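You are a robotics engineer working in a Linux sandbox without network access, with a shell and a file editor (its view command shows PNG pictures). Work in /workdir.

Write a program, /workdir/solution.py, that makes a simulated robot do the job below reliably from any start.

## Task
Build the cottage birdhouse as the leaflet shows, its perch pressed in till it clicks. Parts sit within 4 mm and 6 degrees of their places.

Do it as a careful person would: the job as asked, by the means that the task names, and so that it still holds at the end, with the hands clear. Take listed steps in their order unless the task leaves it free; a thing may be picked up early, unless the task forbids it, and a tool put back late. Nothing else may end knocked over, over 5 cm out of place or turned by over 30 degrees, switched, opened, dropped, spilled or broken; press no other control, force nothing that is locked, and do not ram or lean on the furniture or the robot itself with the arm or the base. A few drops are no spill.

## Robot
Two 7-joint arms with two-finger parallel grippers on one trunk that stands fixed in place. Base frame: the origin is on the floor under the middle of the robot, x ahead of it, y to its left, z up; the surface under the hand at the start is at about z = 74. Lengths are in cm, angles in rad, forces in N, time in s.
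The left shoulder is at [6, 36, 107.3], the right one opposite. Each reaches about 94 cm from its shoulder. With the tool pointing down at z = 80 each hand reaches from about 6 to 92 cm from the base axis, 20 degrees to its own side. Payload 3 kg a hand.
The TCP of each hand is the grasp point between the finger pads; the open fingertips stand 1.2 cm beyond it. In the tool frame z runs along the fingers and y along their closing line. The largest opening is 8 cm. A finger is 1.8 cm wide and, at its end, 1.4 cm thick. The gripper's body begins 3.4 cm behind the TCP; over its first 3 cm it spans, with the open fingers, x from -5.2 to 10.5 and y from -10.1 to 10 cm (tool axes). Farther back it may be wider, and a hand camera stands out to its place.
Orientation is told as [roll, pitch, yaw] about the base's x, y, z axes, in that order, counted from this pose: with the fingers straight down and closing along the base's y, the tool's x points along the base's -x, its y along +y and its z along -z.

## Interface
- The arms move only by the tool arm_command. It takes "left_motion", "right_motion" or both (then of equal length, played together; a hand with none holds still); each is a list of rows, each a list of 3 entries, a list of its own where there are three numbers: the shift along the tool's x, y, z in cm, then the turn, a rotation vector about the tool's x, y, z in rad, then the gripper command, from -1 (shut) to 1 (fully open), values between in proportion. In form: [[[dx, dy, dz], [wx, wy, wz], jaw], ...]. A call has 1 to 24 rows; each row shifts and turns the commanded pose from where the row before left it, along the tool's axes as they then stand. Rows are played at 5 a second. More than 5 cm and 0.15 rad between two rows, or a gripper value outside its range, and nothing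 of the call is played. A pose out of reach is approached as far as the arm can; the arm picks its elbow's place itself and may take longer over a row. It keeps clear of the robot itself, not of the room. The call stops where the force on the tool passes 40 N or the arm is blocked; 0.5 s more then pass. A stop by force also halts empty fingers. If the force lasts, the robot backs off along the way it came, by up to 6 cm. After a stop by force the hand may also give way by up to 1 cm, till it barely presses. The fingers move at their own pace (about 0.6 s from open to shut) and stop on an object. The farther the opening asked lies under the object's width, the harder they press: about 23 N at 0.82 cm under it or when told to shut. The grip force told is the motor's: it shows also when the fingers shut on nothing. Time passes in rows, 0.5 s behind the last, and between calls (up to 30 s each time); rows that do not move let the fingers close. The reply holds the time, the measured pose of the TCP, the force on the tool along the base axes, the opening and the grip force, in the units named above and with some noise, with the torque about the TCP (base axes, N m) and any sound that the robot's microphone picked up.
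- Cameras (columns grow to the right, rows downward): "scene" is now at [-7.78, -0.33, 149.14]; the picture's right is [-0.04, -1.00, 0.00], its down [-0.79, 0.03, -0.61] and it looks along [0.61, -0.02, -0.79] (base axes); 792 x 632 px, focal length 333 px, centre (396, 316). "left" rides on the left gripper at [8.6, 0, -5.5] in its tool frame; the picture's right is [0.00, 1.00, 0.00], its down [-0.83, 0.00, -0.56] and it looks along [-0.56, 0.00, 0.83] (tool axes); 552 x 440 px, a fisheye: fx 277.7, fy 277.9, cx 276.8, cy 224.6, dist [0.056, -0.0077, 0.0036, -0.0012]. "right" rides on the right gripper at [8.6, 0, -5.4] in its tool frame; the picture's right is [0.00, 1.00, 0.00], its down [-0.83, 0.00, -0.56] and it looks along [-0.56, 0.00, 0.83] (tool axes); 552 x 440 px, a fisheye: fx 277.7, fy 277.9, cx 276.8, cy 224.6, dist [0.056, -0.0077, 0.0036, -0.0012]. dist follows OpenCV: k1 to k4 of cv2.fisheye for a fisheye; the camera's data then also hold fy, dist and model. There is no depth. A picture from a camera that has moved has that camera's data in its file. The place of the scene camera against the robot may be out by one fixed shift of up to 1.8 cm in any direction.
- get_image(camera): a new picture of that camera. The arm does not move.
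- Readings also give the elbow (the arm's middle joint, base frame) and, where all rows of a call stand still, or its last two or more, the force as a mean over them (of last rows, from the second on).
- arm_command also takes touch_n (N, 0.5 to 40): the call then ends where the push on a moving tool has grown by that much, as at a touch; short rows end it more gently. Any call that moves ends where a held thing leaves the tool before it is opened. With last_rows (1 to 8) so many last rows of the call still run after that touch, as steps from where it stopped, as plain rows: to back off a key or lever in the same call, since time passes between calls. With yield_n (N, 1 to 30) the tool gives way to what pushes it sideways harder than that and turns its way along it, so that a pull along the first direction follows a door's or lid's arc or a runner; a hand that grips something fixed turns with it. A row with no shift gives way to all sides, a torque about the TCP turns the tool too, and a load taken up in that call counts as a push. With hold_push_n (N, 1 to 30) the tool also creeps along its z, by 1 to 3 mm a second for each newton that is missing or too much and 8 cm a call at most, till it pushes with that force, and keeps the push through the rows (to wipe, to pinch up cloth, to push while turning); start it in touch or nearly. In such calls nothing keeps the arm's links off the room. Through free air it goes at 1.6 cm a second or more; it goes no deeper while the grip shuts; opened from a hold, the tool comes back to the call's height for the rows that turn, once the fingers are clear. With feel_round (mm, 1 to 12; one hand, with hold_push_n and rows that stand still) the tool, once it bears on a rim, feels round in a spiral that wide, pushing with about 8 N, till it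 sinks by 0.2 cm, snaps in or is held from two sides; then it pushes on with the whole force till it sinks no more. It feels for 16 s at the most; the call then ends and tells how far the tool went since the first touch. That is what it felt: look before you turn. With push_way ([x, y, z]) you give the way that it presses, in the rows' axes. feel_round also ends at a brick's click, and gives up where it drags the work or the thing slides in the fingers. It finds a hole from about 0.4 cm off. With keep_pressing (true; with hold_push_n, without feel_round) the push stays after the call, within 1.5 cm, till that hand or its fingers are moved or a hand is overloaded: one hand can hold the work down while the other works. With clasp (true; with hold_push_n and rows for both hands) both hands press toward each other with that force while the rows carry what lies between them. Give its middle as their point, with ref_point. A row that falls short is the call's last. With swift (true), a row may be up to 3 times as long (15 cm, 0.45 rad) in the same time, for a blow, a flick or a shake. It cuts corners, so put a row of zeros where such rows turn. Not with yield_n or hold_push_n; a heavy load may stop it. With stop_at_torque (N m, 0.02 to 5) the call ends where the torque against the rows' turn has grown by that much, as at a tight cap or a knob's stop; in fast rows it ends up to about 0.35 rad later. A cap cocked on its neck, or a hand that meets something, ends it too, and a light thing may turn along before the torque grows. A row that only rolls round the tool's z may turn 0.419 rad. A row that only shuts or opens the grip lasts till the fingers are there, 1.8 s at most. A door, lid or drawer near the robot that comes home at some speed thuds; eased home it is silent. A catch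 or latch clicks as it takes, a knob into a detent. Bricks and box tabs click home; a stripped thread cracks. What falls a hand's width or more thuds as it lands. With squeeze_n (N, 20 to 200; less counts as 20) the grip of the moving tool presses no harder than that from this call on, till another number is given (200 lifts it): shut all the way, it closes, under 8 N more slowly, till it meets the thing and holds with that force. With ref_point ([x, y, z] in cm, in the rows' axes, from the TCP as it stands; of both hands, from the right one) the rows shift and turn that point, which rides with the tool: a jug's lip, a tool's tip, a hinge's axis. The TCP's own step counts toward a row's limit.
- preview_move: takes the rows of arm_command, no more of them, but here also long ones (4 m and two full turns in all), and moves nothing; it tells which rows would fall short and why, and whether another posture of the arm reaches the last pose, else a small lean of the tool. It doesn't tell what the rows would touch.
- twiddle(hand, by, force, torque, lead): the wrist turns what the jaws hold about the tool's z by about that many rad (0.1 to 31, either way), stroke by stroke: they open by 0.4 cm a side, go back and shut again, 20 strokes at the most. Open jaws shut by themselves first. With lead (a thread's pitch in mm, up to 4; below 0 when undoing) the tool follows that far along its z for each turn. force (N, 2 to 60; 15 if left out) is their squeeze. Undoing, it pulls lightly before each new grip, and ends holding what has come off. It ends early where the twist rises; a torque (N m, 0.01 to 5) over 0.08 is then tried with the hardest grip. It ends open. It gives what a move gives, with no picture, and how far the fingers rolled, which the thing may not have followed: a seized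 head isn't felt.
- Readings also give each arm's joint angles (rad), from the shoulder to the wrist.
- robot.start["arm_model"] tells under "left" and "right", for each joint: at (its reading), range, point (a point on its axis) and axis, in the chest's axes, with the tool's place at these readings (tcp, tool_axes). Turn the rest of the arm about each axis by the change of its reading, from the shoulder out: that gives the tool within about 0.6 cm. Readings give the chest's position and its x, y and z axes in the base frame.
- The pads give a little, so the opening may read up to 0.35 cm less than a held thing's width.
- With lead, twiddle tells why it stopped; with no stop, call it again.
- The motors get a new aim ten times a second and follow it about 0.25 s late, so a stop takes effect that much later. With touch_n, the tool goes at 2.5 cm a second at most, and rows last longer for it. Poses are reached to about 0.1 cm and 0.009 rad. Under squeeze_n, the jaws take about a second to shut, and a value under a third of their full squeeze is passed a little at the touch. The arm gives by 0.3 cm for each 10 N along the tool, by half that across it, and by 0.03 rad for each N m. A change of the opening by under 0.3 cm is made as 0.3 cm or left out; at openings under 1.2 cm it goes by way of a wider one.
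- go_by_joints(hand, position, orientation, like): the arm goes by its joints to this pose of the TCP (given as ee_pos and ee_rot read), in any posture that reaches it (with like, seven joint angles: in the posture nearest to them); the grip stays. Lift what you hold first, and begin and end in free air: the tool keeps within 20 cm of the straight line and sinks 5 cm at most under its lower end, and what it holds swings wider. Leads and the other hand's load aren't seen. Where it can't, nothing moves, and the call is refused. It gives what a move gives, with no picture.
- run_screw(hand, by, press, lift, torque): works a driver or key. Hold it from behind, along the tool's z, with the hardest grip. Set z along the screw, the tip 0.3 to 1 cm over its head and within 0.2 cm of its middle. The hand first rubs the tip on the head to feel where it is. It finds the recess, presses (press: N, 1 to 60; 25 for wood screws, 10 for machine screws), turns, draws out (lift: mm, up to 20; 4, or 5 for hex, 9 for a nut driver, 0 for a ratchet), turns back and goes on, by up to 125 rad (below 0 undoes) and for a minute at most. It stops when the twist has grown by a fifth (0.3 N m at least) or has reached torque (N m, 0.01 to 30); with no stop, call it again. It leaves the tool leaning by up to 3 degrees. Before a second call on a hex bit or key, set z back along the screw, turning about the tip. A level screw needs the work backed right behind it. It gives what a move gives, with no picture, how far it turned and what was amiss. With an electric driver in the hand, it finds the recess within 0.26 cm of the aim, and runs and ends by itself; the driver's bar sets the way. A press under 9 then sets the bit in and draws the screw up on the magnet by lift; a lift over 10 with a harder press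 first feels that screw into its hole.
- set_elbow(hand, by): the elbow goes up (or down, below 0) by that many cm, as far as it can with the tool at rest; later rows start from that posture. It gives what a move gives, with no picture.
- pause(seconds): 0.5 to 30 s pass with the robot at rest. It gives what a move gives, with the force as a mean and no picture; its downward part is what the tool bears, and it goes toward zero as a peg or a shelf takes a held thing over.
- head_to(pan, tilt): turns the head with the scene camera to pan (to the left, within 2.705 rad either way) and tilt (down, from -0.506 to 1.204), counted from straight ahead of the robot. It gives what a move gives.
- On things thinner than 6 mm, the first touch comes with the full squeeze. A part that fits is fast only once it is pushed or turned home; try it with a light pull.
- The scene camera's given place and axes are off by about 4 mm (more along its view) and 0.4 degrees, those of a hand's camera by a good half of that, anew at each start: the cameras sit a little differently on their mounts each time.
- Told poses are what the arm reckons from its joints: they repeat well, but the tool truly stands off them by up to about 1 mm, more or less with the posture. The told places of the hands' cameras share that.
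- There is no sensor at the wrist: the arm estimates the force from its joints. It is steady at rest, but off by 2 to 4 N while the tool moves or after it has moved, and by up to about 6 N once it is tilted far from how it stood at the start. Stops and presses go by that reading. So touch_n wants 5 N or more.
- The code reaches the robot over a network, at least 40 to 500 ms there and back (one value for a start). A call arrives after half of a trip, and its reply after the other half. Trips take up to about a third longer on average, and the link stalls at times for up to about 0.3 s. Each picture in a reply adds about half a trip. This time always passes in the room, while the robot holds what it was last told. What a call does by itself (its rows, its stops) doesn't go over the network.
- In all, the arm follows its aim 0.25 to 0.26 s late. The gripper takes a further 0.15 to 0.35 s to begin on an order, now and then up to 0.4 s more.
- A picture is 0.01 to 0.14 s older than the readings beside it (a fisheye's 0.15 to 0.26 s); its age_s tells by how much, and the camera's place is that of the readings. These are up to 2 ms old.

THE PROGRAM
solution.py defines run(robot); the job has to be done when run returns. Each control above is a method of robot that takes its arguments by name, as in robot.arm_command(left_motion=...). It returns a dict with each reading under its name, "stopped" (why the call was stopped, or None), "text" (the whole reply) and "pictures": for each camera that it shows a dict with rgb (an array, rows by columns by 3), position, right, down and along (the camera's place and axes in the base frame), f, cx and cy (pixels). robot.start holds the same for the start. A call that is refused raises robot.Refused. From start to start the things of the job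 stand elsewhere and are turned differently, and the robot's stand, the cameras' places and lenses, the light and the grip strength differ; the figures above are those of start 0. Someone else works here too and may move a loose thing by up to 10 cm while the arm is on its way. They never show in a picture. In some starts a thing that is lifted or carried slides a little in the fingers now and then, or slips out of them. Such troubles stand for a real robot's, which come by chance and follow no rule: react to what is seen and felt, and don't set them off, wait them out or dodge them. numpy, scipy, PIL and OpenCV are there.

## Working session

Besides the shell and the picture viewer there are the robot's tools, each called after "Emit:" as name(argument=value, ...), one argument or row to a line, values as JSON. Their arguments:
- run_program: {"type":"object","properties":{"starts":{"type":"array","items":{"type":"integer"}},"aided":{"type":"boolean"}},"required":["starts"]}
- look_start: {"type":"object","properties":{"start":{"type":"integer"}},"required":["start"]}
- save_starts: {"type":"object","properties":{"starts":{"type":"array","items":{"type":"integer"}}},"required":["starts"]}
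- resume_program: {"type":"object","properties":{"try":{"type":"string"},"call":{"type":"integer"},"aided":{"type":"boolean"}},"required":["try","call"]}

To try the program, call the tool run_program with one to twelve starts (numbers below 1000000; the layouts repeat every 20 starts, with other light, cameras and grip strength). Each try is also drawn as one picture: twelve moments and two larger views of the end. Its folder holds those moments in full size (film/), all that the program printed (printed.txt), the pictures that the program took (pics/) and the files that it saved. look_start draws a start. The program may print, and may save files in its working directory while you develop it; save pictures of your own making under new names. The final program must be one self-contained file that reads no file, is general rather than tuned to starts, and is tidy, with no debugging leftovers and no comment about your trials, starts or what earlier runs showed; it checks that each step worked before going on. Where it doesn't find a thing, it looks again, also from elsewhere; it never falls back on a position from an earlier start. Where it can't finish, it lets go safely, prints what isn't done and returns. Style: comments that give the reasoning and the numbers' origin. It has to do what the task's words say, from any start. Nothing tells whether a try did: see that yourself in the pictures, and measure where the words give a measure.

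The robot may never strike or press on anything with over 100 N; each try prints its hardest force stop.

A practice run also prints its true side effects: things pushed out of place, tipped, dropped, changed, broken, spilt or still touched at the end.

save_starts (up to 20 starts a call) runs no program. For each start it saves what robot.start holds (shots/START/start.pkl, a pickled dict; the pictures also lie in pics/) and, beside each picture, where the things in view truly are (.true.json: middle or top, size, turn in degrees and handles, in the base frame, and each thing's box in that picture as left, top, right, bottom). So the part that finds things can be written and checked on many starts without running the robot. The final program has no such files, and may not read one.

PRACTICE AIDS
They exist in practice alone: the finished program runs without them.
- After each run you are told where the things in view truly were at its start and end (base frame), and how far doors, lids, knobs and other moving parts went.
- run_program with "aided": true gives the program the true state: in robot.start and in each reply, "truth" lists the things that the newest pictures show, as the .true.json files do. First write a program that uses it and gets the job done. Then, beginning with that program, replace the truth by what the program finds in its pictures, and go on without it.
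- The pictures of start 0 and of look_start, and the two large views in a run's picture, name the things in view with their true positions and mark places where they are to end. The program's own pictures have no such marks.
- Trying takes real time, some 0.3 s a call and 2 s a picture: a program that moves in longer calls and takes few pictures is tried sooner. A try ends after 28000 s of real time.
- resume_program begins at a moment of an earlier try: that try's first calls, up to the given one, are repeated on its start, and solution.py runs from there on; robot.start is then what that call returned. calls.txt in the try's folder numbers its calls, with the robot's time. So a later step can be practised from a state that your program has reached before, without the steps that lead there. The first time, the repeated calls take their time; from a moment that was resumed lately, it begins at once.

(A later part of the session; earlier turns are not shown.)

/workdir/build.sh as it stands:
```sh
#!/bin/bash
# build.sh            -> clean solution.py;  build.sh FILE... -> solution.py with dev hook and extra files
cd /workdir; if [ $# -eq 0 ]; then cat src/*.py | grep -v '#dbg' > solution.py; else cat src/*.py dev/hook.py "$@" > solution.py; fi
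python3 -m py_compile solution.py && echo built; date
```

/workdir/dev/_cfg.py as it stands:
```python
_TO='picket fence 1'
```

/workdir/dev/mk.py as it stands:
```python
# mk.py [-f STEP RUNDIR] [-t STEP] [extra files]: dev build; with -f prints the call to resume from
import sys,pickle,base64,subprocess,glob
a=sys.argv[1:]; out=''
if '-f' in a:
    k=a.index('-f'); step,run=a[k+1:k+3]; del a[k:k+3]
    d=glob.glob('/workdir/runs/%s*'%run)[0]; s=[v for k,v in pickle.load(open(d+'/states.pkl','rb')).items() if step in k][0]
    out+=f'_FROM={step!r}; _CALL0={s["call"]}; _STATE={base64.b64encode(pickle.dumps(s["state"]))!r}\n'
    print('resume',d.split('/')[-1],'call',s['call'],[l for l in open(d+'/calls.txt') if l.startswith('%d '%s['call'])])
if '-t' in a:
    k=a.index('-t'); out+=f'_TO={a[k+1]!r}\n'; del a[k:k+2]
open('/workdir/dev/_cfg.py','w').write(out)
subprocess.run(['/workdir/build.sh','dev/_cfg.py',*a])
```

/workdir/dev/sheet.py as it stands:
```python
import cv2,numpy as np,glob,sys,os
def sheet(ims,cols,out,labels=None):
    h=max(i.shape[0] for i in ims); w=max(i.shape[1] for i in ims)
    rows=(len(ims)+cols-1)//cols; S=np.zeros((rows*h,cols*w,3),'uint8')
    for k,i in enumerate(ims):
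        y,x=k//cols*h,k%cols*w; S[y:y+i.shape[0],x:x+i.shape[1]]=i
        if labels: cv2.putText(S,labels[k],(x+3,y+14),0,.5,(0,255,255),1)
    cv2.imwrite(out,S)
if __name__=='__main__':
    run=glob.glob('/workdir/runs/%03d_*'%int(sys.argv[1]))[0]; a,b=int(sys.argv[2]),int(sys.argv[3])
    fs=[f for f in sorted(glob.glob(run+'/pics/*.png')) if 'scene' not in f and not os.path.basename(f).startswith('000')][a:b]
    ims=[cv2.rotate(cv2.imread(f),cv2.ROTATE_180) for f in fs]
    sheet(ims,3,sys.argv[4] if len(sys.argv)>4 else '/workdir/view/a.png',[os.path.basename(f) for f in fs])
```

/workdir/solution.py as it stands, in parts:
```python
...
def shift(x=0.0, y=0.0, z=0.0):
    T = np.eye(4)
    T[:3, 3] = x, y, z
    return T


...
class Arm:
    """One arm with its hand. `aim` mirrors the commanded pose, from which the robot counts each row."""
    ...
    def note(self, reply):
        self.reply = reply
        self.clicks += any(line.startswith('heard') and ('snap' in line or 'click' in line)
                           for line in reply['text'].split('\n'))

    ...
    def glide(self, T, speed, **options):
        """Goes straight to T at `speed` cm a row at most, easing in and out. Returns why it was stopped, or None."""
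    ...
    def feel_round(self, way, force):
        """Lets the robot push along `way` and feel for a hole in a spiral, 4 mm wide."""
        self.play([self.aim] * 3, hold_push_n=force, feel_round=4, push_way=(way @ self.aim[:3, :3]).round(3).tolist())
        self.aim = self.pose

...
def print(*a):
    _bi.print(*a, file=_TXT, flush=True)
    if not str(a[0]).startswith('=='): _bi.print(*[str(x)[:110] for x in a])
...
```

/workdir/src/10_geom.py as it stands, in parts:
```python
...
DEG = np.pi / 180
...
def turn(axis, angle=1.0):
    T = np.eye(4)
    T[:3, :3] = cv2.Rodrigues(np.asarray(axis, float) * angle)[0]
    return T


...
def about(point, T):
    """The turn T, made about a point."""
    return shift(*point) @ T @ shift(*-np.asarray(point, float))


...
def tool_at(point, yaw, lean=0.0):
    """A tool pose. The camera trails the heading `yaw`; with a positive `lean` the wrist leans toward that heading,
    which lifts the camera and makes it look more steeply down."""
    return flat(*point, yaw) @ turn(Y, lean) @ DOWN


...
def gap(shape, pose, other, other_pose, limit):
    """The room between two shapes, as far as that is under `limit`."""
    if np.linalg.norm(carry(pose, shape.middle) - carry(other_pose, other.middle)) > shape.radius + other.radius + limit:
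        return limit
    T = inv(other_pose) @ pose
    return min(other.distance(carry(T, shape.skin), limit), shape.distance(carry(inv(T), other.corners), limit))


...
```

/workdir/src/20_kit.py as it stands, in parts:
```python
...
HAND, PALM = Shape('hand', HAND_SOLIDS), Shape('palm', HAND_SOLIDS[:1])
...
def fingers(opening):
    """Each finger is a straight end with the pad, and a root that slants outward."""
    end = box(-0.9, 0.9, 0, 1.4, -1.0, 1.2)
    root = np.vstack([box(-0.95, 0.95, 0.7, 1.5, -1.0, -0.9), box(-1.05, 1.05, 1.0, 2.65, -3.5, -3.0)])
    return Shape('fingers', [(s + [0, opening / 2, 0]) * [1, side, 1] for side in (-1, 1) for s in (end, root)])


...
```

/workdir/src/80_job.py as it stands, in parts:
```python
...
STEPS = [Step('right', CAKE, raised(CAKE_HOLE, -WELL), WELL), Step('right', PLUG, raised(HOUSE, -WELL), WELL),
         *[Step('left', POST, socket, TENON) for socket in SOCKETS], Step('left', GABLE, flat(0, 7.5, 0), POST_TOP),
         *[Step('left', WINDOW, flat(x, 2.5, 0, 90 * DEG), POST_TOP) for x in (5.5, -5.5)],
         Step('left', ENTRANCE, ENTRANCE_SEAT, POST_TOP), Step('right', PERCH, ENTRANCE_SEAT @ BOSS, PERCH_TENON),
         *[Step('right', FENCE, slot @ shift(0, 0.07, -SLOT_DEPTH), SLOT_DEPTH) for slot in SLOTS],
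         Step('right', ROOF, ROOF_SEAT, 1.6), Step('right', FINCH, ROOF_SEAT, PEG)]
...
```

View /workdir/view/a.png

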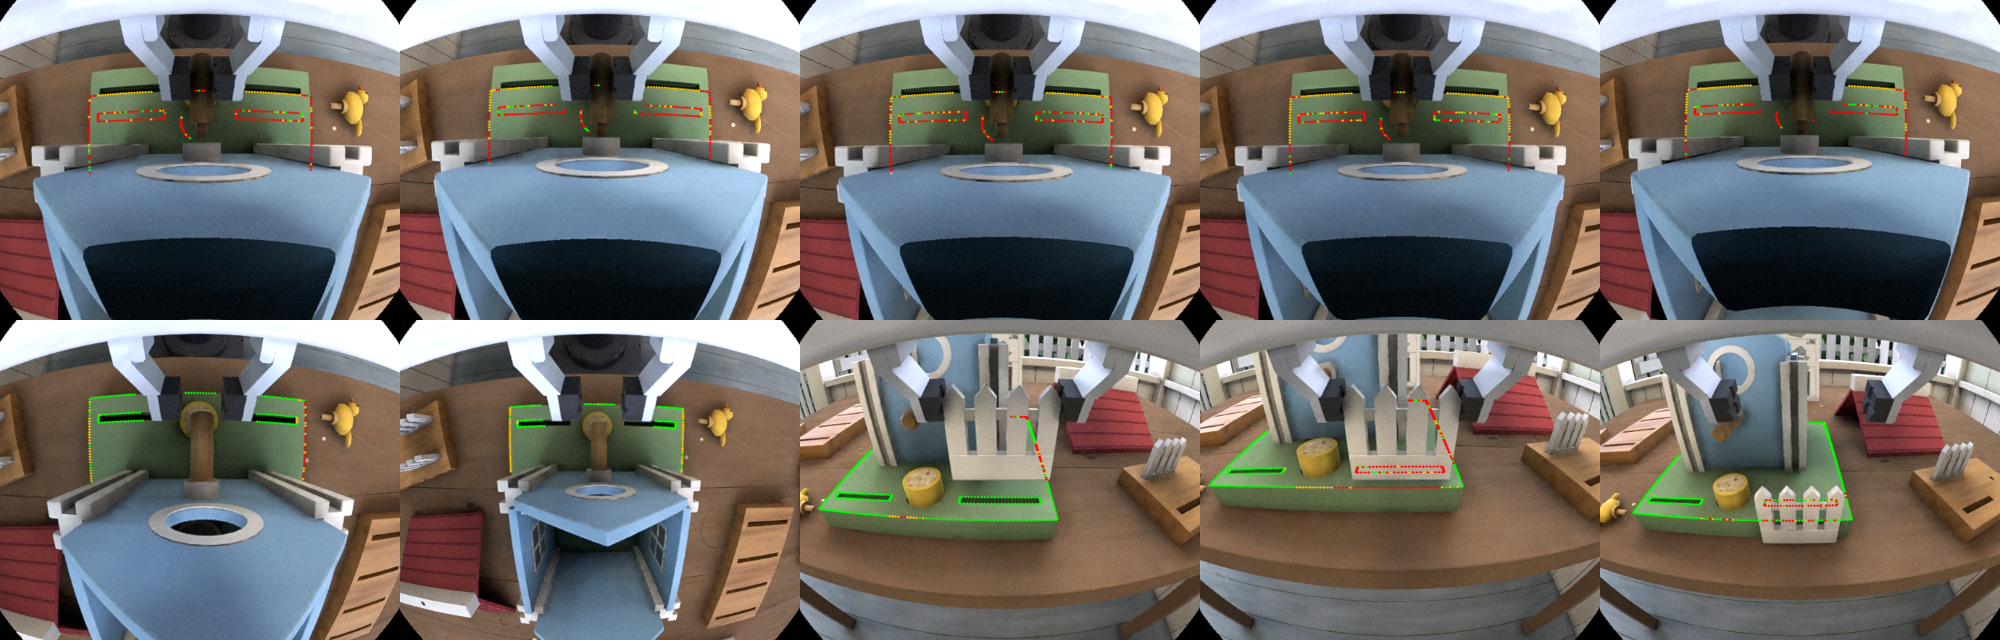

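```bash
cd /workdir; cat > /tmp/x2.py <<'E'
def run(robot):
    L, R = Arm(robot, 'left'), Arm(robot, 'right'); R.jaw = -1
    def show(k):
        r = R.reply
        _bi.print(k, 'R', r['right_ee_pos'], r['right_force'], r['right_grip_width'], 'L', r['left_ee_pos'], r['left_ee_rot'], r['left_force'], r['left_grip_width'], r.get('stopped'), R.clicks)
    R.note(robot.pause(seconds=0.5)); show('start')
    for c in ('scene', 'left', 'right'): robot.get_image(camera=c)
    for k in range(14):
        R.glide(shift(0.2, 0, 0) @ R.aim, 0.2); show(k)
        if k % 4 == 3:
            for c in ('scene', 'left', 'right'): robot.get_image(camera=c)
    R.feel_round(X, 30); show('round'); _bi.print(R.reply['text'][:600])
    for c in ('scene', 'left', 'right'): robot.get_image(camera=c)
E
python3 dev/mk.py /tmp/x2.py; tail -5 solution.py
```

```text
built
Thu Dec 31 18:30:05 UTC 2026
        R.glide(shift(0.2, 0, 0) @ R.aim, 0.2); show(k)
        if k % 4 == 3:
            for c in ('scene', 'left', 'right'): robot.get_image(camera=c)
    R.feel_round(X, 30); show('round'); _bi.print(R.reply['text'][:600])
    for c in ('scene', 'left', 'right'): robot.get_image(camera=c)
```

Emit:
resume_program(
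  try="035_start327",
  call=520,
  aided=true,
)

```text
start 327: the program ran to its end; ended at 1171 s after 31 calls; force stops 0; side effects: bh post is still touched; bh post is still touched; bh front is still touched; bh perch is still touched; picture: runs/038_start327/film.png
truly, at the start (base frame, cm): birdhouse base middle [66.7, 4.7, 75.1], turned -90.0 degrees; nest plug middle [59.7, -48.5, 75.5], turned 77.0 degrees; seed cake middle [46.0, -42.0, 75.5], turned -78.0 degrees; corner post middle [54.8, 38.7, 80.8], turned -69.0 degrees; corner post middle [60.2, 40.8, 80.8], turned -69.0 degrees; corner post middle [65.6, 43.0, 80.8], turned -69.0 degrees; corner post middle [71.0, 45.1, 80.8], turned -69.0 degrees; window wall middle [61.8, 26.1, 80.3], turned -94.0 degrees; window wall middle [67.7, 25.7, 80.3], turned -94.0 degrees; entrance wall middle [73.3, 25.3, 82.9], turned -94.0 degrees; gable wall middle [79.4, 25.0, 82.9], turned -94.0 degrees; picket fence middle [47.3, -25.4, 77.4], turned -76.0 degrees; picket fence middle [52.4, -24.1, 77.4], turned -76.0 degrees; birdhouse roof middle [69.1, -22.3, 79.0], turned 6.0 degrees; carved finch middle [51.3, -5.9, 74.9], turned -119.0 degrees; perch middle [61.9, -9.2, 74.6], turned -107.0 degrees
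truly, at the end (base frame, cm): birdhouse base middle [56.3, -0.6, 75.1], turned -91.0 degrees; nest plug middle [58.7, -0.7, 76.3], turned 139.0 degrees; seed cake middle [48.6, -0.6, 76.3], turned 4.0 degrees; corner post middle [63.4, -6.3, 80.9], turned 179.0 degrees; corner post middle [63.5, 4.7, 81.0], turned 179.0 degrees; corner post middle [53.5, -6.1, 80.9], turned 179.0 degrees; corner post middle [53.6, 4.9, 80.9], turned -179.0 degrees; window wall middle [58.4, -6.3, 81.9], turned 179.0 degrees; window wall middle [58.5, 4.8, 81.9], turned 179.0 degrees; entrance wall middle [53.0, -0.7, 84.3], turned -91.0 degrees; gable wall middle [63.2, -0.8, 84.3], turned -90.0 degrees; picket fence middle [47.3, -25.4, 77.4], turned -76.0 degrees; picket fence middle [52.4, -24.1, 77.4], turned -76.0 degrees; birdhouse roof middle [69.1, -22.3, 79.0], turned 6.0 degrees; carved finch middle [47.9, 15.0, 74.9], turned -179.0 degrees; perch middle [50.7, -0.7, 82.2], turned -91.0 degrees
42] [-9.6, 0.1, -1.1] 1.14 L [65.33, -0.94, 84.79] [-0.002, 0.345, -0.01] [6.9, -0.8, 0.6] 7.96 None 0
1 R [49.0, -0.44, 83.43] [-12.3, 2.0, 1.4] 1.14 L [65.39, -0.89, 84.81] [-0.003, 0.344, -0.013] [8.3, -1.1, 0.3] 7.96 None 0
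2 R [49.13, -0.42, 83.43] [-14.5, 0.2, 2.2] 1.14 L [65.47, -0.89, 84.82] [-0.003, 0.342, -0.013] [10.0, -1.2, -0.7] 7.96 None 0
3 R [49.23, -0.36, 83.4] [-16.9, 0.4, 3.9] 1.14 L [65.55, -0.85, 84.85] [-0.004, 0.34, -0.012] [11.4, -1.0, -1.0] 7.96 None 0
4 R [49.3, -0.37, 83.42] [-17.5, 0.7, 4.1] 1.14 L [65.58, -0.84, 84.87] [-0.004, 0.34, -0.012] [11.9, -1.0, -1.1] 7.96 None 0
5 R [49.44, -0.35, 83.45] [-21.2, -0.2, 2.9] 1.14 L [65.67, -0.82, 84.91] [-0.003, 0.339, -0.012] [13.8, -1.4, -1.3] 7.96 None 0
6 R [49.54, -0.33, 83.46] [-23.5, -1.0, 2.5] 1.14 L [65.75, -0.78, 84.95] [-0.003, 0.337, -0.012] [15.5, -1.4, -1.6] 7.96 None 0
7 R [49.62, -0.29, 83.45] [-24.3, -1.5, 4.0] 1.14 L [65.79, -0.77, 84.97] [-0.004, 0.335, -0.013] [16.3, -1.4, -1.4] 7.96 None 0
8 R [49.75, -0.29, 83.47] [-26.8, 0.2, 2.5] 1.14 L [65.85, -0.75, 84.99] [-0.004, 0.334, -0.013] [18.1, -1.8, -1.4] 7.96 None 0
9 R [49.91, -0.26, 83.45] [-25.7, -0.8, 4.3] 1.14 L [65.86, -0.75, 84.99] [-0.004, 0.334, -0.013] [18.3, -1.9, -1.3] 7.96 None 0
10 R [50.14, -0.27, 83.54] [-27.4, -1.2, 4.2] 1.17 L [65.86, -0.75, 84.99] [-0.004, 0.334, -0.013] [18.2, -1.9, -1.2] 7.96 None 0
11 R [50.36, -0.3, 83.53] [-28.0, -0.5, 5.8] 1.14 L [65.86, -0.76, 85.0] [-0.004, 0.334, -0.013] [18.2, -2.1, -1.2] 7.96 None 0
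12 R [50.65, -0.32, 83.51] [-25.9, -0.4, 5.6] 1.14 L [65.85, -0.77, 85.0] [-0.004, 0.334, -0.013] [17.9, -2.1, -0.9] 7.96 None 0
13 R [50.81, -0.32, 83.58] [-29.9, -2.7, 7.6] 1.17 L [65.85, -0.77, 85.0] [-0.004, 0.334, -0.013] [18.3, -2.3, -1.5] 7.96 None 0
round R [51.07, -0.69, 83.41] [-10.6, 3.0, 10.7] 1.14 L [65.56, -0.88, 84.95] [-0.003, 0.34, -0.011] [10.5, -1.2, 2.6] 7.96 None 0
clock: 1169.8
left_ee_pos: [65.56, -0.88, 84.95]
left_ee_rot: [-0.003, 0.34, -0.011]
left_force: [10.5, -1.2, 2.6]
left_mean force: [11.69, -0.91, 2.1]
left_wrist_torque: [-0.17, -0.17, -0.25]
left_grip_width: 7.96
left_grip_force: 0.0
left_joint angles: [0.305, 0.963, 0.323, 1.166, -0.094, 1.339, 0.559]
left_elbow: [34.19, 24.41, 118.88]
right_ee_pos: [51.07, -0.69, 83.41]
right_ee_rot: [-0.031, 0.755, 3.105]
right_force: [-10.6, 3.0, 10.7]
right_mean force: [-11.64, 0.37, 1.82]
right_wrist_torque: [-0.2, 0.16, -0.17]
right_grip_width: 1.14
right_grip_force: 44.0
right_joint angles: [0.384, 0
```

```bash
cd /workdir; ls runs | tail -4; head -c 900 runs/038_start327/printed.txt; echo; tail -c 700 runs/038_start327/printed.txt; ls runs/038_start327/pics | grep png | tr '\n' ' '; diff -rq src /tmp/src_bak10 && echo same
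```

```text
037_start317
037_start323
037_start327
038_start327
start R [48.89, -0.49, 83.35] [-7.5, 0.2, -1.5] 1.14 L [65.31, -0.94, 84.79] [-0.002, 0.345, -0.01] [6.0, -0.7, 0.8] 7.96 None 0
0 R [48.91, -0.47, 83.42] [-9.6, 0.1, -1.1] 1.14 L [65.33, -0.94, 84.79] [-0.002, 0.345, -0.01] [6.9, -0.8, 0.6] 7.96 None 0
1 R [49.0, -0.44, 83.43] [-12.3, 2.0, 1.4] 1.14 L [65.39, -0.89, 84.81] [-0.003, 0.344, -0.013] [8.3, -1.1, 0.3] 7.96 None 0
2 R [49.13, -0.42, 83.43] [-14.5, 0.2, 2.2] 1.14 L [65.47, -0.89, 84.82] [-0.003, 0.342, -0.013] [10.0, -1.2, -0.7] 7.96 None 0
3 R [49.23, -0.36, 83.4] [-16.9, 0.4, 3.9] 1.14 L [65.55, -0.85, 84.85] [-0.004, 0.34, -0.012] [11.4, -1.0, -1.0] 7.96 None 0
4 R [49.3, -0.37, 83.42] [-17.5, 0.7, 4.1] 1.14 L [65.58, -0.84, 84.87] [-0.004, 0.34, -0.012] [11.9, -1.0, -1.1] 7.96 None 0
5 R [49.44, -0.35, 83.45] [-21.2, -0.2, 2.9] 1.14 L [65.67, -0.82, 84.91] [-0.003, 0.339, -0.012] [13.8, -1.4, -1.3] 7.96 None 0
6 R [49.54, 
10.6, 3.0, 10.7] 1.14 L [65.56, -0.88, 84.95] [-0.003, 0.34, -0.011] [10.5, -1.2, 2.6] 7.96 None 0
clock: 1169.8
left_ee_pos: [65.56, -0.88, 84.95]
left_ee_rot: [-0.003, 0.34, -0.011]
left_force: [10.5, -1.2, 2.6]
left_mean force: [11.69, -0.91, 2.1]
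left_wrist_torque: [-0.17, -0.17, -0.25]
left_grip_width: 7.96
left_grip_force: 0.0
left_joint angles: [0.305, 0.963, 0.323, 1.166, -0.094, 1.339, 0.559]
left_elbow: [34.19, 24.41, 118.88]
right_ee_pos: [51.07, -0.69, 83.41]
right_ee_rot: [-0.031, 0.755, 3.105]
right_force: [-10.6, 3.0, 10.7]
right_mean force: [-11.64, 0.37, 1.82]
right_wrist_torque: [-0.2, 0.16, -0.17]
right_grip_width: 1.14
right_grip_force: 44.0
right_joint angles: [0.384, 0
572_right.png 574_scene.png 575_left.png 576_right.png 581_scene.png 582_left.png 583_right.png 588_scene.png 589_left.png 590_right.png 595_scene.png 596_left.png 597_right.png 601_scene.png 602_left.png 603_right.png same
```

```bash
cd /workdir; cat > /tmp/s2.py <<'E'
import glob,re,collections,numpy as np
for f in sorted(glob.glob('/workdir/runs/02[6-9]_start*/log.txt')+glob.glob('/workdir/runs/03[0-9]_start*/log.txt')):
    t=open(f).read()
    if '== perch' not in t: continue
    t=t[t.index('== perch'):]; t=t[:t.index('== picket')] if '== picket' in t else t
    g=re.findall(r'width perch [\d.]+ \[.*\] ([\d.]+)',t); side=re.findall(r'plan perch (\w)',t)
    tries=re.findall(r'\. perch \[(.*?)\]',t); pr=re.findall(r'press \[(.*?)\] \[(.*?)\] \[(.*?)\]',t)
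    if not tries and not pr: continue
    P=np.array([[float(x) for x in p[0].split()] for p in pr]); F=[round(np.linalg.norm([float(x) for x in p[1].split()][:2])) for p in pr]
    loc=re.findall(r'fit \d+ \| base ([\d.]+) ([-\d.]+) ([-\d.]+)',t)
    print(f[14:26].replace('_start',':'),side[-1:],g[-1:],'tries',len(tries),[round(float(x.split()[1]),2) for x in tries][-2:],'F',F,'go',round(np.linalg.norm(P[-1]-P[0]),2) if len(P) else '', loc[-2:-1], re.findall(r'\nperch: (.*)',t)[:2])
E
python3 /tmp/s2.py | sed "s/'//g"
```

```text
028:107 [r] [38.2] tries 1 [0.2] F [5, 6] go 0.12 [(0.98, -0.00, 0.04)] []
028:109 [r] [41.8] tries 1 [0.16] F [7, 10] go 0.12 [(1.00, 0.04, 0.03)] []
028:110 [r] [27.8] tries 1 [0.12] F [5, 7, 8, 10, 13] go 0.45 [(1.00, 0.30, 0.12)] []
028:112 [r] [37.7] tries 1 [0.19] F [8, 9] go 0.09 [(1.00, 0.02, -0.03)] []
028:117 [r] [31.2] tries 1 [0.17] F [6, 9, 13, 15, 17, 17, 19] go 0.53 [(0.99, 0.27, 0.04)] [the house can not be backed where it stands]
028:122 [l] [28.4] tries 1 [0.21] F [8, 10, 11] go 0.18 [(1.00, 0.02, -0.05)] []
029:200 [r] [23.2] tries 1 [0.17] F [10, 11, 15, 17, 19, 22] go 0.48 [(0.97, 0.30, 0.11)] []
029:201 [l] [34.3] tries 1 [0.11] F [8, 11, 12] go 0.2 [(0.97, 0.00, -0.05)] [there is no way to take the perch]
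029:203 [l] [30.2] tries 1 [0.21] F [5, 7, 8, 10, 12, 14, 16, 17] go 0.75 [(0.32, -0.06, -0.09)] []
029:204 [r] [25.0] tries 1 [0.12] F [9, 12, 14] go 0.22 [(1.00, 0.04, 0.01)] []
029:205 [r] [34.8] tries 3 [-0.46, 0.23] F [9, 12, 13] go 0.26 [(1.00, 0.08, 0.02)] []
029:206 [r] [40.3] tries 3 [-0.48, 0.1] F [6, 10, 12, 14, 16, 16, 18, 18] go 0.84 [(0.94, 0.44, 0.22)] []
029:208 [l] [31.9] tries 1 [0.24] F [7, 11, 13, 13] go 0.32 [(1.00, 0.12, 0.00)] [there is no way to take the perch]
029:211 [r] [28.0] tries 1 [0.09] F [7, 10, 11, 13, 14] go 0.48 [(1.00, 0.34, 0.11)] []
029:214 [r] [31.0] tries 3 [-0.52, 0.19] F [8, 11, 13, 16, 17, 19, 22, 23, 25, 25, 25, 25, 26, 21] go 1.98 [(0.31, -0.04, 0.28)] []
029:216 [r] [40.2] tries 3 [-0.52, 0.15] F [9, 11, 14, 16, 17] go 0.44 [(0.99, 0.24, 0.13)] []
030:201 [l] [34.2] tries 1 [0.07] F [4, 7, 11, 12] go 0.29 [(1.00, 0.01, 0.00)] []
030:204 [r] [24.6] tries 1 [0.13] F [9, 12] go 0.13 [(1.00, -0.02, 0.05)] []
030:213 [r] [28.2] tries 1 [0.01] F [9, 11, 13] go 0.23 [(1.00, 0.08, -0.08)] []
030:215 [r] [31.1] tries 1 [0.17] F [5, 5] go 0.16 [(1.00, 0.01, -0.02)] []
030:217 [r] [40.2] tries 1 [0.16] F [9, 11, 13] go 0.23 [(0.95, 0.05, 0.04)] []
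030:218 [r] [25.5] tries 1 [0.11] F [5, 9, 11, 12, 14, 15, 17] go 0.62 [(0.84, 0.35, 0.19)] []
030:219 [l] [28.2] tries 1 [0.11] F [7, 11, 12] go 0.2 [(1.00, 0.03, 0.08)] []
030:220 [r] [40.5] tries 1 [0.14] F [8, 11, 13, 15, 17, 18] go 0.53 [(0.94, 0.37, 0.10)] []
030:222 [l] [30.7] tries 1 [0.09] F [8, 11] go 0.15 [(1.00, 0.01, -0.02)] []
030:223 [r] [43.0] tries 1 [0.16] F [5, 9, 12, 14, 16, 18, 18] go 0.62 [(0.94, 0.42, 0.09)] []
030:227 [r] [35.1] tries 2 [-0.64, 0.1] F [11, 11] go 0.14 [(1.00, 0.04, 0.03)] []
030:230 [r] [27.8] tries 1 [0.15] F [6, 8] go 0.13 [(1.00, -0.01, 0.01)] []
033:231 [r] [36.7] tries 1 [0.13] F [9, 12] go 0.15 [(1.00, 0.02, -0.05)] []
033:232 [r] [41.3] tries 1 [0.12] F [9, 12, 15, 16] go 0.33 [(1.00, 0.12, 0.03)] []
033:233 [r] [41.9] tries 1 [0.05] F [5, 8, 12, 15, 18] go 0.31 [(1.00, 0.04, 0.06)] []
033:234 [r] [28.1] tries 1 [0.1] F [6, 10] go 0.15 [(1.00, 0.02, 0.04)] []
033:235 [r] [32.2] tries 1 [0.14] F [9, 11, 13, 15, 18, 21, 21] go 0.66 [(0.90, 0.55, 0.12)] []
033:237 [r] [26.1] tries 1 [0.14] F [8, 11, 13, 15, 17, 19, 21, 23, 22] go 0.92 [(0.84, 0.78, 0.17)] []
033:238 [r] [28.1] tries 1 [0.13] F [11, 14, 16, 17, 18, 21] go 0.47 [(0.97, 0.30, 0.04)] []
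033:239 [r] [40.8] tries 1 [0.15] F [8, 11, 13, 16] go 0.32 [(1.00, 0.09, 0.03)] []
033:240 [r] [40.9] tries 1 [0.19] F [5, 7, 10, 12] go 0.32 [(1.00, 0.13, 0.05)] []
033:241 [l] [34.0] tries 1 [0.16] F [6, 8] go 0.16 [(1.00, 0.02, -0.02)] []
033:242 [l] [40.5] tries 1 [0.2] F [5, 9, 11, 12, 14, 16, 17, 18, 19] go 0.87 [(0.49, 0.11, -0.12)] []
034:243 [r] [42.3] tries 1 [-0.33] F [7, 3, 5, 6, 10, 11] go 0.71 [(1.00, 0.02, 0.01)] []
034:244 [r] [29.2] tries 1 [0.14] F [7, 8, 11, 13, 14, 15] go 0.5 [(1.00, 0.27, 0.12)] []
034:245 [r] [39.4] tries 1 [0.12] F [11, 13, 14, 15] go 0.35 [(1.00, 0.22, 0.06)] []
034:246 [r] [32.9] tries 1 [0.19] F [6, 8, 11, 12] go 0.32 [(1.00, 0.08, 0.04)] []
034:247 [r] [42.1] tries 1 [0.1] F [7, 9, 12, 16, 17, 19] go 0.59 [(0.94, 0.38, 0.15)] []
034:248 [r] [31.0] tries 1 [0.21] F [5, 8, 12] go 0.21 [(1.00, 0.01, 0.04)] []
034:249 [r] [42.0] tries 1 [0.14] F [6, 10, 12, 13, 15] go 0.38 [(0.98, 0.23, 0.07)] []
034:250 [r] [41.0] tries 1 [0.12] F [9, 13, 15, 15] go 0.28 [(1.00, 0.07, 0.00)] []
034:251 [r] [41.0] tries 1 [0.17] F [6, 8, 12, 14, 14] go 0.46 [(0.88, 0.31, 0.17)] []
034:252 [r] [29.6] tries 1 [0.01] F [6, 8, 12, 14] go 0.29 [(1.00, 0.07, 0.03)] []
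034:256 [r] [31.0] tries 1 [0.12] F [10, 10] go 0.15 [(1.00, 0.03, -0.01)] []
034:260 [r] [42.0] tries 3 [-0.49, 0.19] F [7, 11, 13, 14, 17, 19, 20] go 0.64 [(0.94, 0.38, 0.05)] []
037:323 [r] [23.1] tries 1 [0.17] F [8, 10, 13, 14, 16, 17, 21] go 0.62 [(0.99, 0.48, 0.11)] []
037:327 [r] [44.4] tries 3 [-0.65, 0.28] F [10, 13] go 0.13 [(1.00, 0.05, 0.07)] []
```

```bash
cd /workdir; python3 - <<'E'
import cv2,numpy as np
D='runs/038_start327/pics/'
a=[cv2.rotate(cv2.imread(D+n+'.png'),cv2.ROTATE_180) for n in ('572_right','597_right','575_left','596_left')]
s=[cv2.resize(cv2.imread(D+n+'.png')[200:376,280:501],(552,440),interpolation=cv2.INTER_CUBIC) for n in ('574_scene','595_scene')]
cv2.imwrite('view/a.png',np.vstack([np.hstack([a[0],a[2],s[0]]),np.hstack([a[1],a[3],s[1]])]))
E
cat > /tmp/g1.py <<'E'
exec(open('/workdir/dev/tools.py').read())
parts=[(t.shape,t.seat) for t in STEPS[:10]]
for tilt in (0,15):
  for lean in (28,20,12):
    row=[]
    for z in (8.5,8,7.5,7,6.5):
        T=about((0,9,z-.8),turn(Y,tilt*DEG))@tool_at((0,10,z),90*DEG,lean*DEG)
        row.append((z,round(float(min(gap(HAND,T,s,P,3) for s,P in parts)),2),round(float(min(gap(fingers(8),T,s,P,3) for s,P in parts)),2)))
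    print(tilt,lean,row)
E
python3 /tmp/g1.py
```

```text
0 28 [(8.5, 1.29, 0.04), (8, 0.91, 0.04), (7.5, 0.59, 0.04), (7, 0.54, 0.04), (6.5, 0.25, 0.04)]
0 20 [(8.5, 1.45, 0.14), (8, 1.06, 0.14), (7.5, 0.68, 0.14), (7, 0.3, 0.14), (6.5, -0.13, 0.14)]
0 12 [(8.5, 0.97, 0.27), (8, 0.87, 0.27), (7.5, 0.61, 0.27), (7, 0.11, 0.27), (6.5, -0.38, 0.27)]
15 28 [(8.5, 1.13, 0.04), (8, 1.2, 0.04), (7.5, 1.06, 0.04), (7, 0.94, 0.04), (6.5, 0.59, 0.04)]
15 20 [(8.5, 0.73, 0.14), (8, 0.75, 0.14), (7.5, 0.78, 0.14), (7, 0.78, 0.14), (6.5, 0.78, 0.14)]
15 12 [(8.5, 0.25, 0.27), (8, 0.24, 0.27), (7.5, 0.23, 0.27), (7, 0.22, 0.27), (6.5, 0.21, 0.27)]
```

View /workdir/view/a.png

```text
The path /workdir/view/a.png does not exist. Please provide a valid path.
```

```bash
cd /workdir; python3 - <<'E'
import cv2,numpy as np
D='runs/038_start327/pics/'
a=[cv2.rotate(cv2.imread(D+n+'.png'),cv2.ROTATE_180) for n in ('572_right','597_right','575_left','596_left')]
s=[cv2.resize(cv2.imread(D+n+'.png')[200:376,280:501],(552,440),interpolation=cv2.INTER_CUBIC) for n in ('574_scene','595_scene')]
cv2.imwrite('view/a.png',np.vstack([np.hstack([a[0],a[2],s[0]]),np.hstack([a[1],a[3],s[1]])]))
E
```

```text
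(no output)
```

View /workdir/view/a.png

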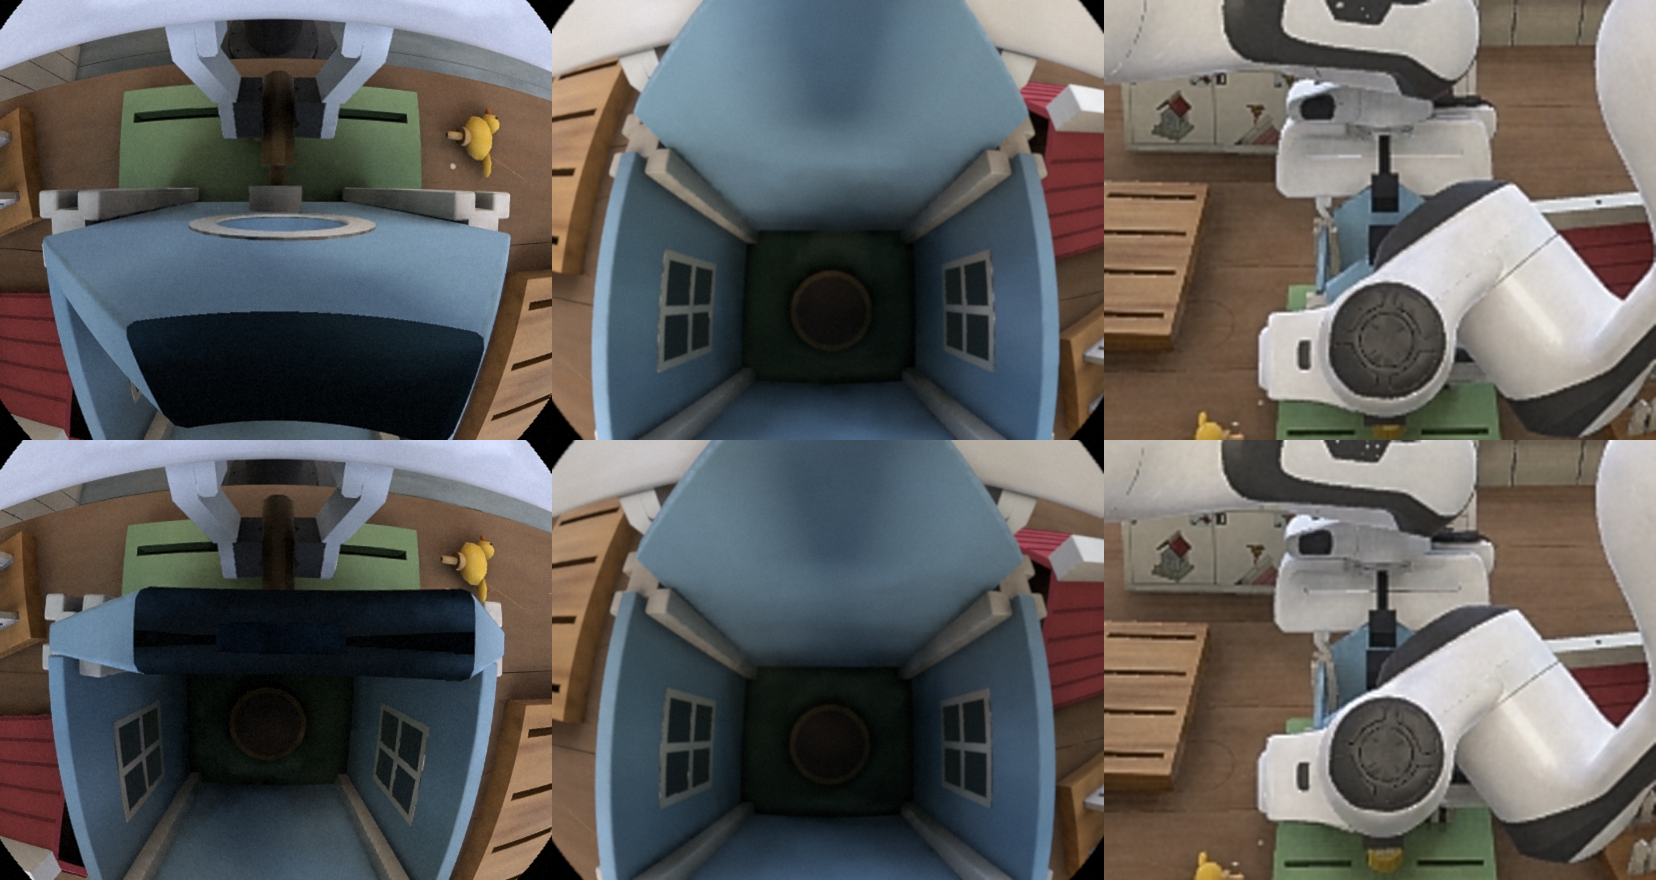

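```bash
cd /workdir; cat > /tmp/s3.py <<'E'
import glob,re,collections,numpy as np
for f in sorted(glob.glob('/workdir/runs/029_start*/log.txt')+glob.glob('/workdir/runs/03[0-9]_start*/log.txt')):
    t=open(f).read()
    if '== picket' not in t: continue
    t=t[t.index('== picket'):]; t=t[:t.index('== roof')] if '== roof' in t else t
    m=re.findall(r'fit (\d+) \| picket fence ([\d.]+) [^|]*\| base ([\d.]+)',t)
    if m and min(float(x[2]) for x in m)<.82: print(f[14:26],' '.join(f'{a}:{c}' for a,b,c in m), re.findall(r'\npicket fence \d: (.*)',t)[:2])
E
python3 /tmp/s3.py | cut -c1-260
```

```text
029_start200 72:1.00 73:0.88 74:0.91 75:0.90 76:0.87 79:0.89 80:0.76 []
029_start205 76:1.00 77:0.91 80:0.99 81:0.74 []
029_start206 81:1.00 82:1.00 83:0.95 86:0.90 87:0.74 []
029_start214 77:1.00 78:0.84 81:0.79 82:0.62 []
029_start216 83:0.82 84:0.76 85:0.74 86:0.71 87:0.76 88:0.77 89:0.79 92:0.95 93:0.74 []
030_start213 72:0.99 73:0.99 74:0.95 75:0.96 76:0.99 77:0.99 78:0.97 79:0.98 80:0.94 81:0.94 82:1.00 83:0.95 84:0.92 85:0.97 86:1.00 87:0.97 88:0.95 89:0.98 90:0.99 91:0.96 92:0.97 93:1.00 94:0.99 95:1.00 96:0.95 97:0.95 98:0.99 99:0.92 100:0.98 101:0.96 102:1
030_start217 74:1.00 75:0.97 78:0.76 79:0.87 []
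030_start220 79:0.97 80:0.93 83:0.94 84:0.83 85:0.81 []
030_start222 67:1.00 68:0.90 71:1.00 72:0.81 []
030_start230 68:1.00 69:0.97 70:0.96 71:0.95 72:0.94 73:0.94 76:0.88 77:0.84 78:0.77 79:0.78 []
031_start213 1:1.00 2:0.99 5:0.95 6:0.80 []
032_start213 1:1.00 2:0.94 3:1.00 4:0.94 5:0.98 6:1.00 9:0.81 10:0.76 11:0.68 []
033_start233 72:1.00 73:0.97 74:0.96 77:0.81 78:0.94 []
033_start234 71:1.00 72:1.00 75:0.93 76:0.83 77:0.81 78:0.86 79:0.78 80:0.82 81:0.72 82:0.74 83:0.92 84:0.82 []
033_start235 99:0.99 100:0.99 103:1.00 104:0.81 []
033_start237 70:1.00 71:0.95 74:0.89 75:0.85 76:0.77 77:0.87 78:0.80 []
033_start238 82:1.00 83:0.93 86:0.96 87:0.79 ['the picket fence does not stay put', 'the picket fence does not stay put']
034_start243 87:1.00 88:0.95 91:0.96 92:0.81 []
034_start252 76:1.00 77:1.00 78:0.97 79:0.98 80:0.96 81:0.98 82:0.99 83:0.92 84:0.99 85:0.97 88:0.79 89:0.67 90:0.74 91:0.63 92:0.64 []
```

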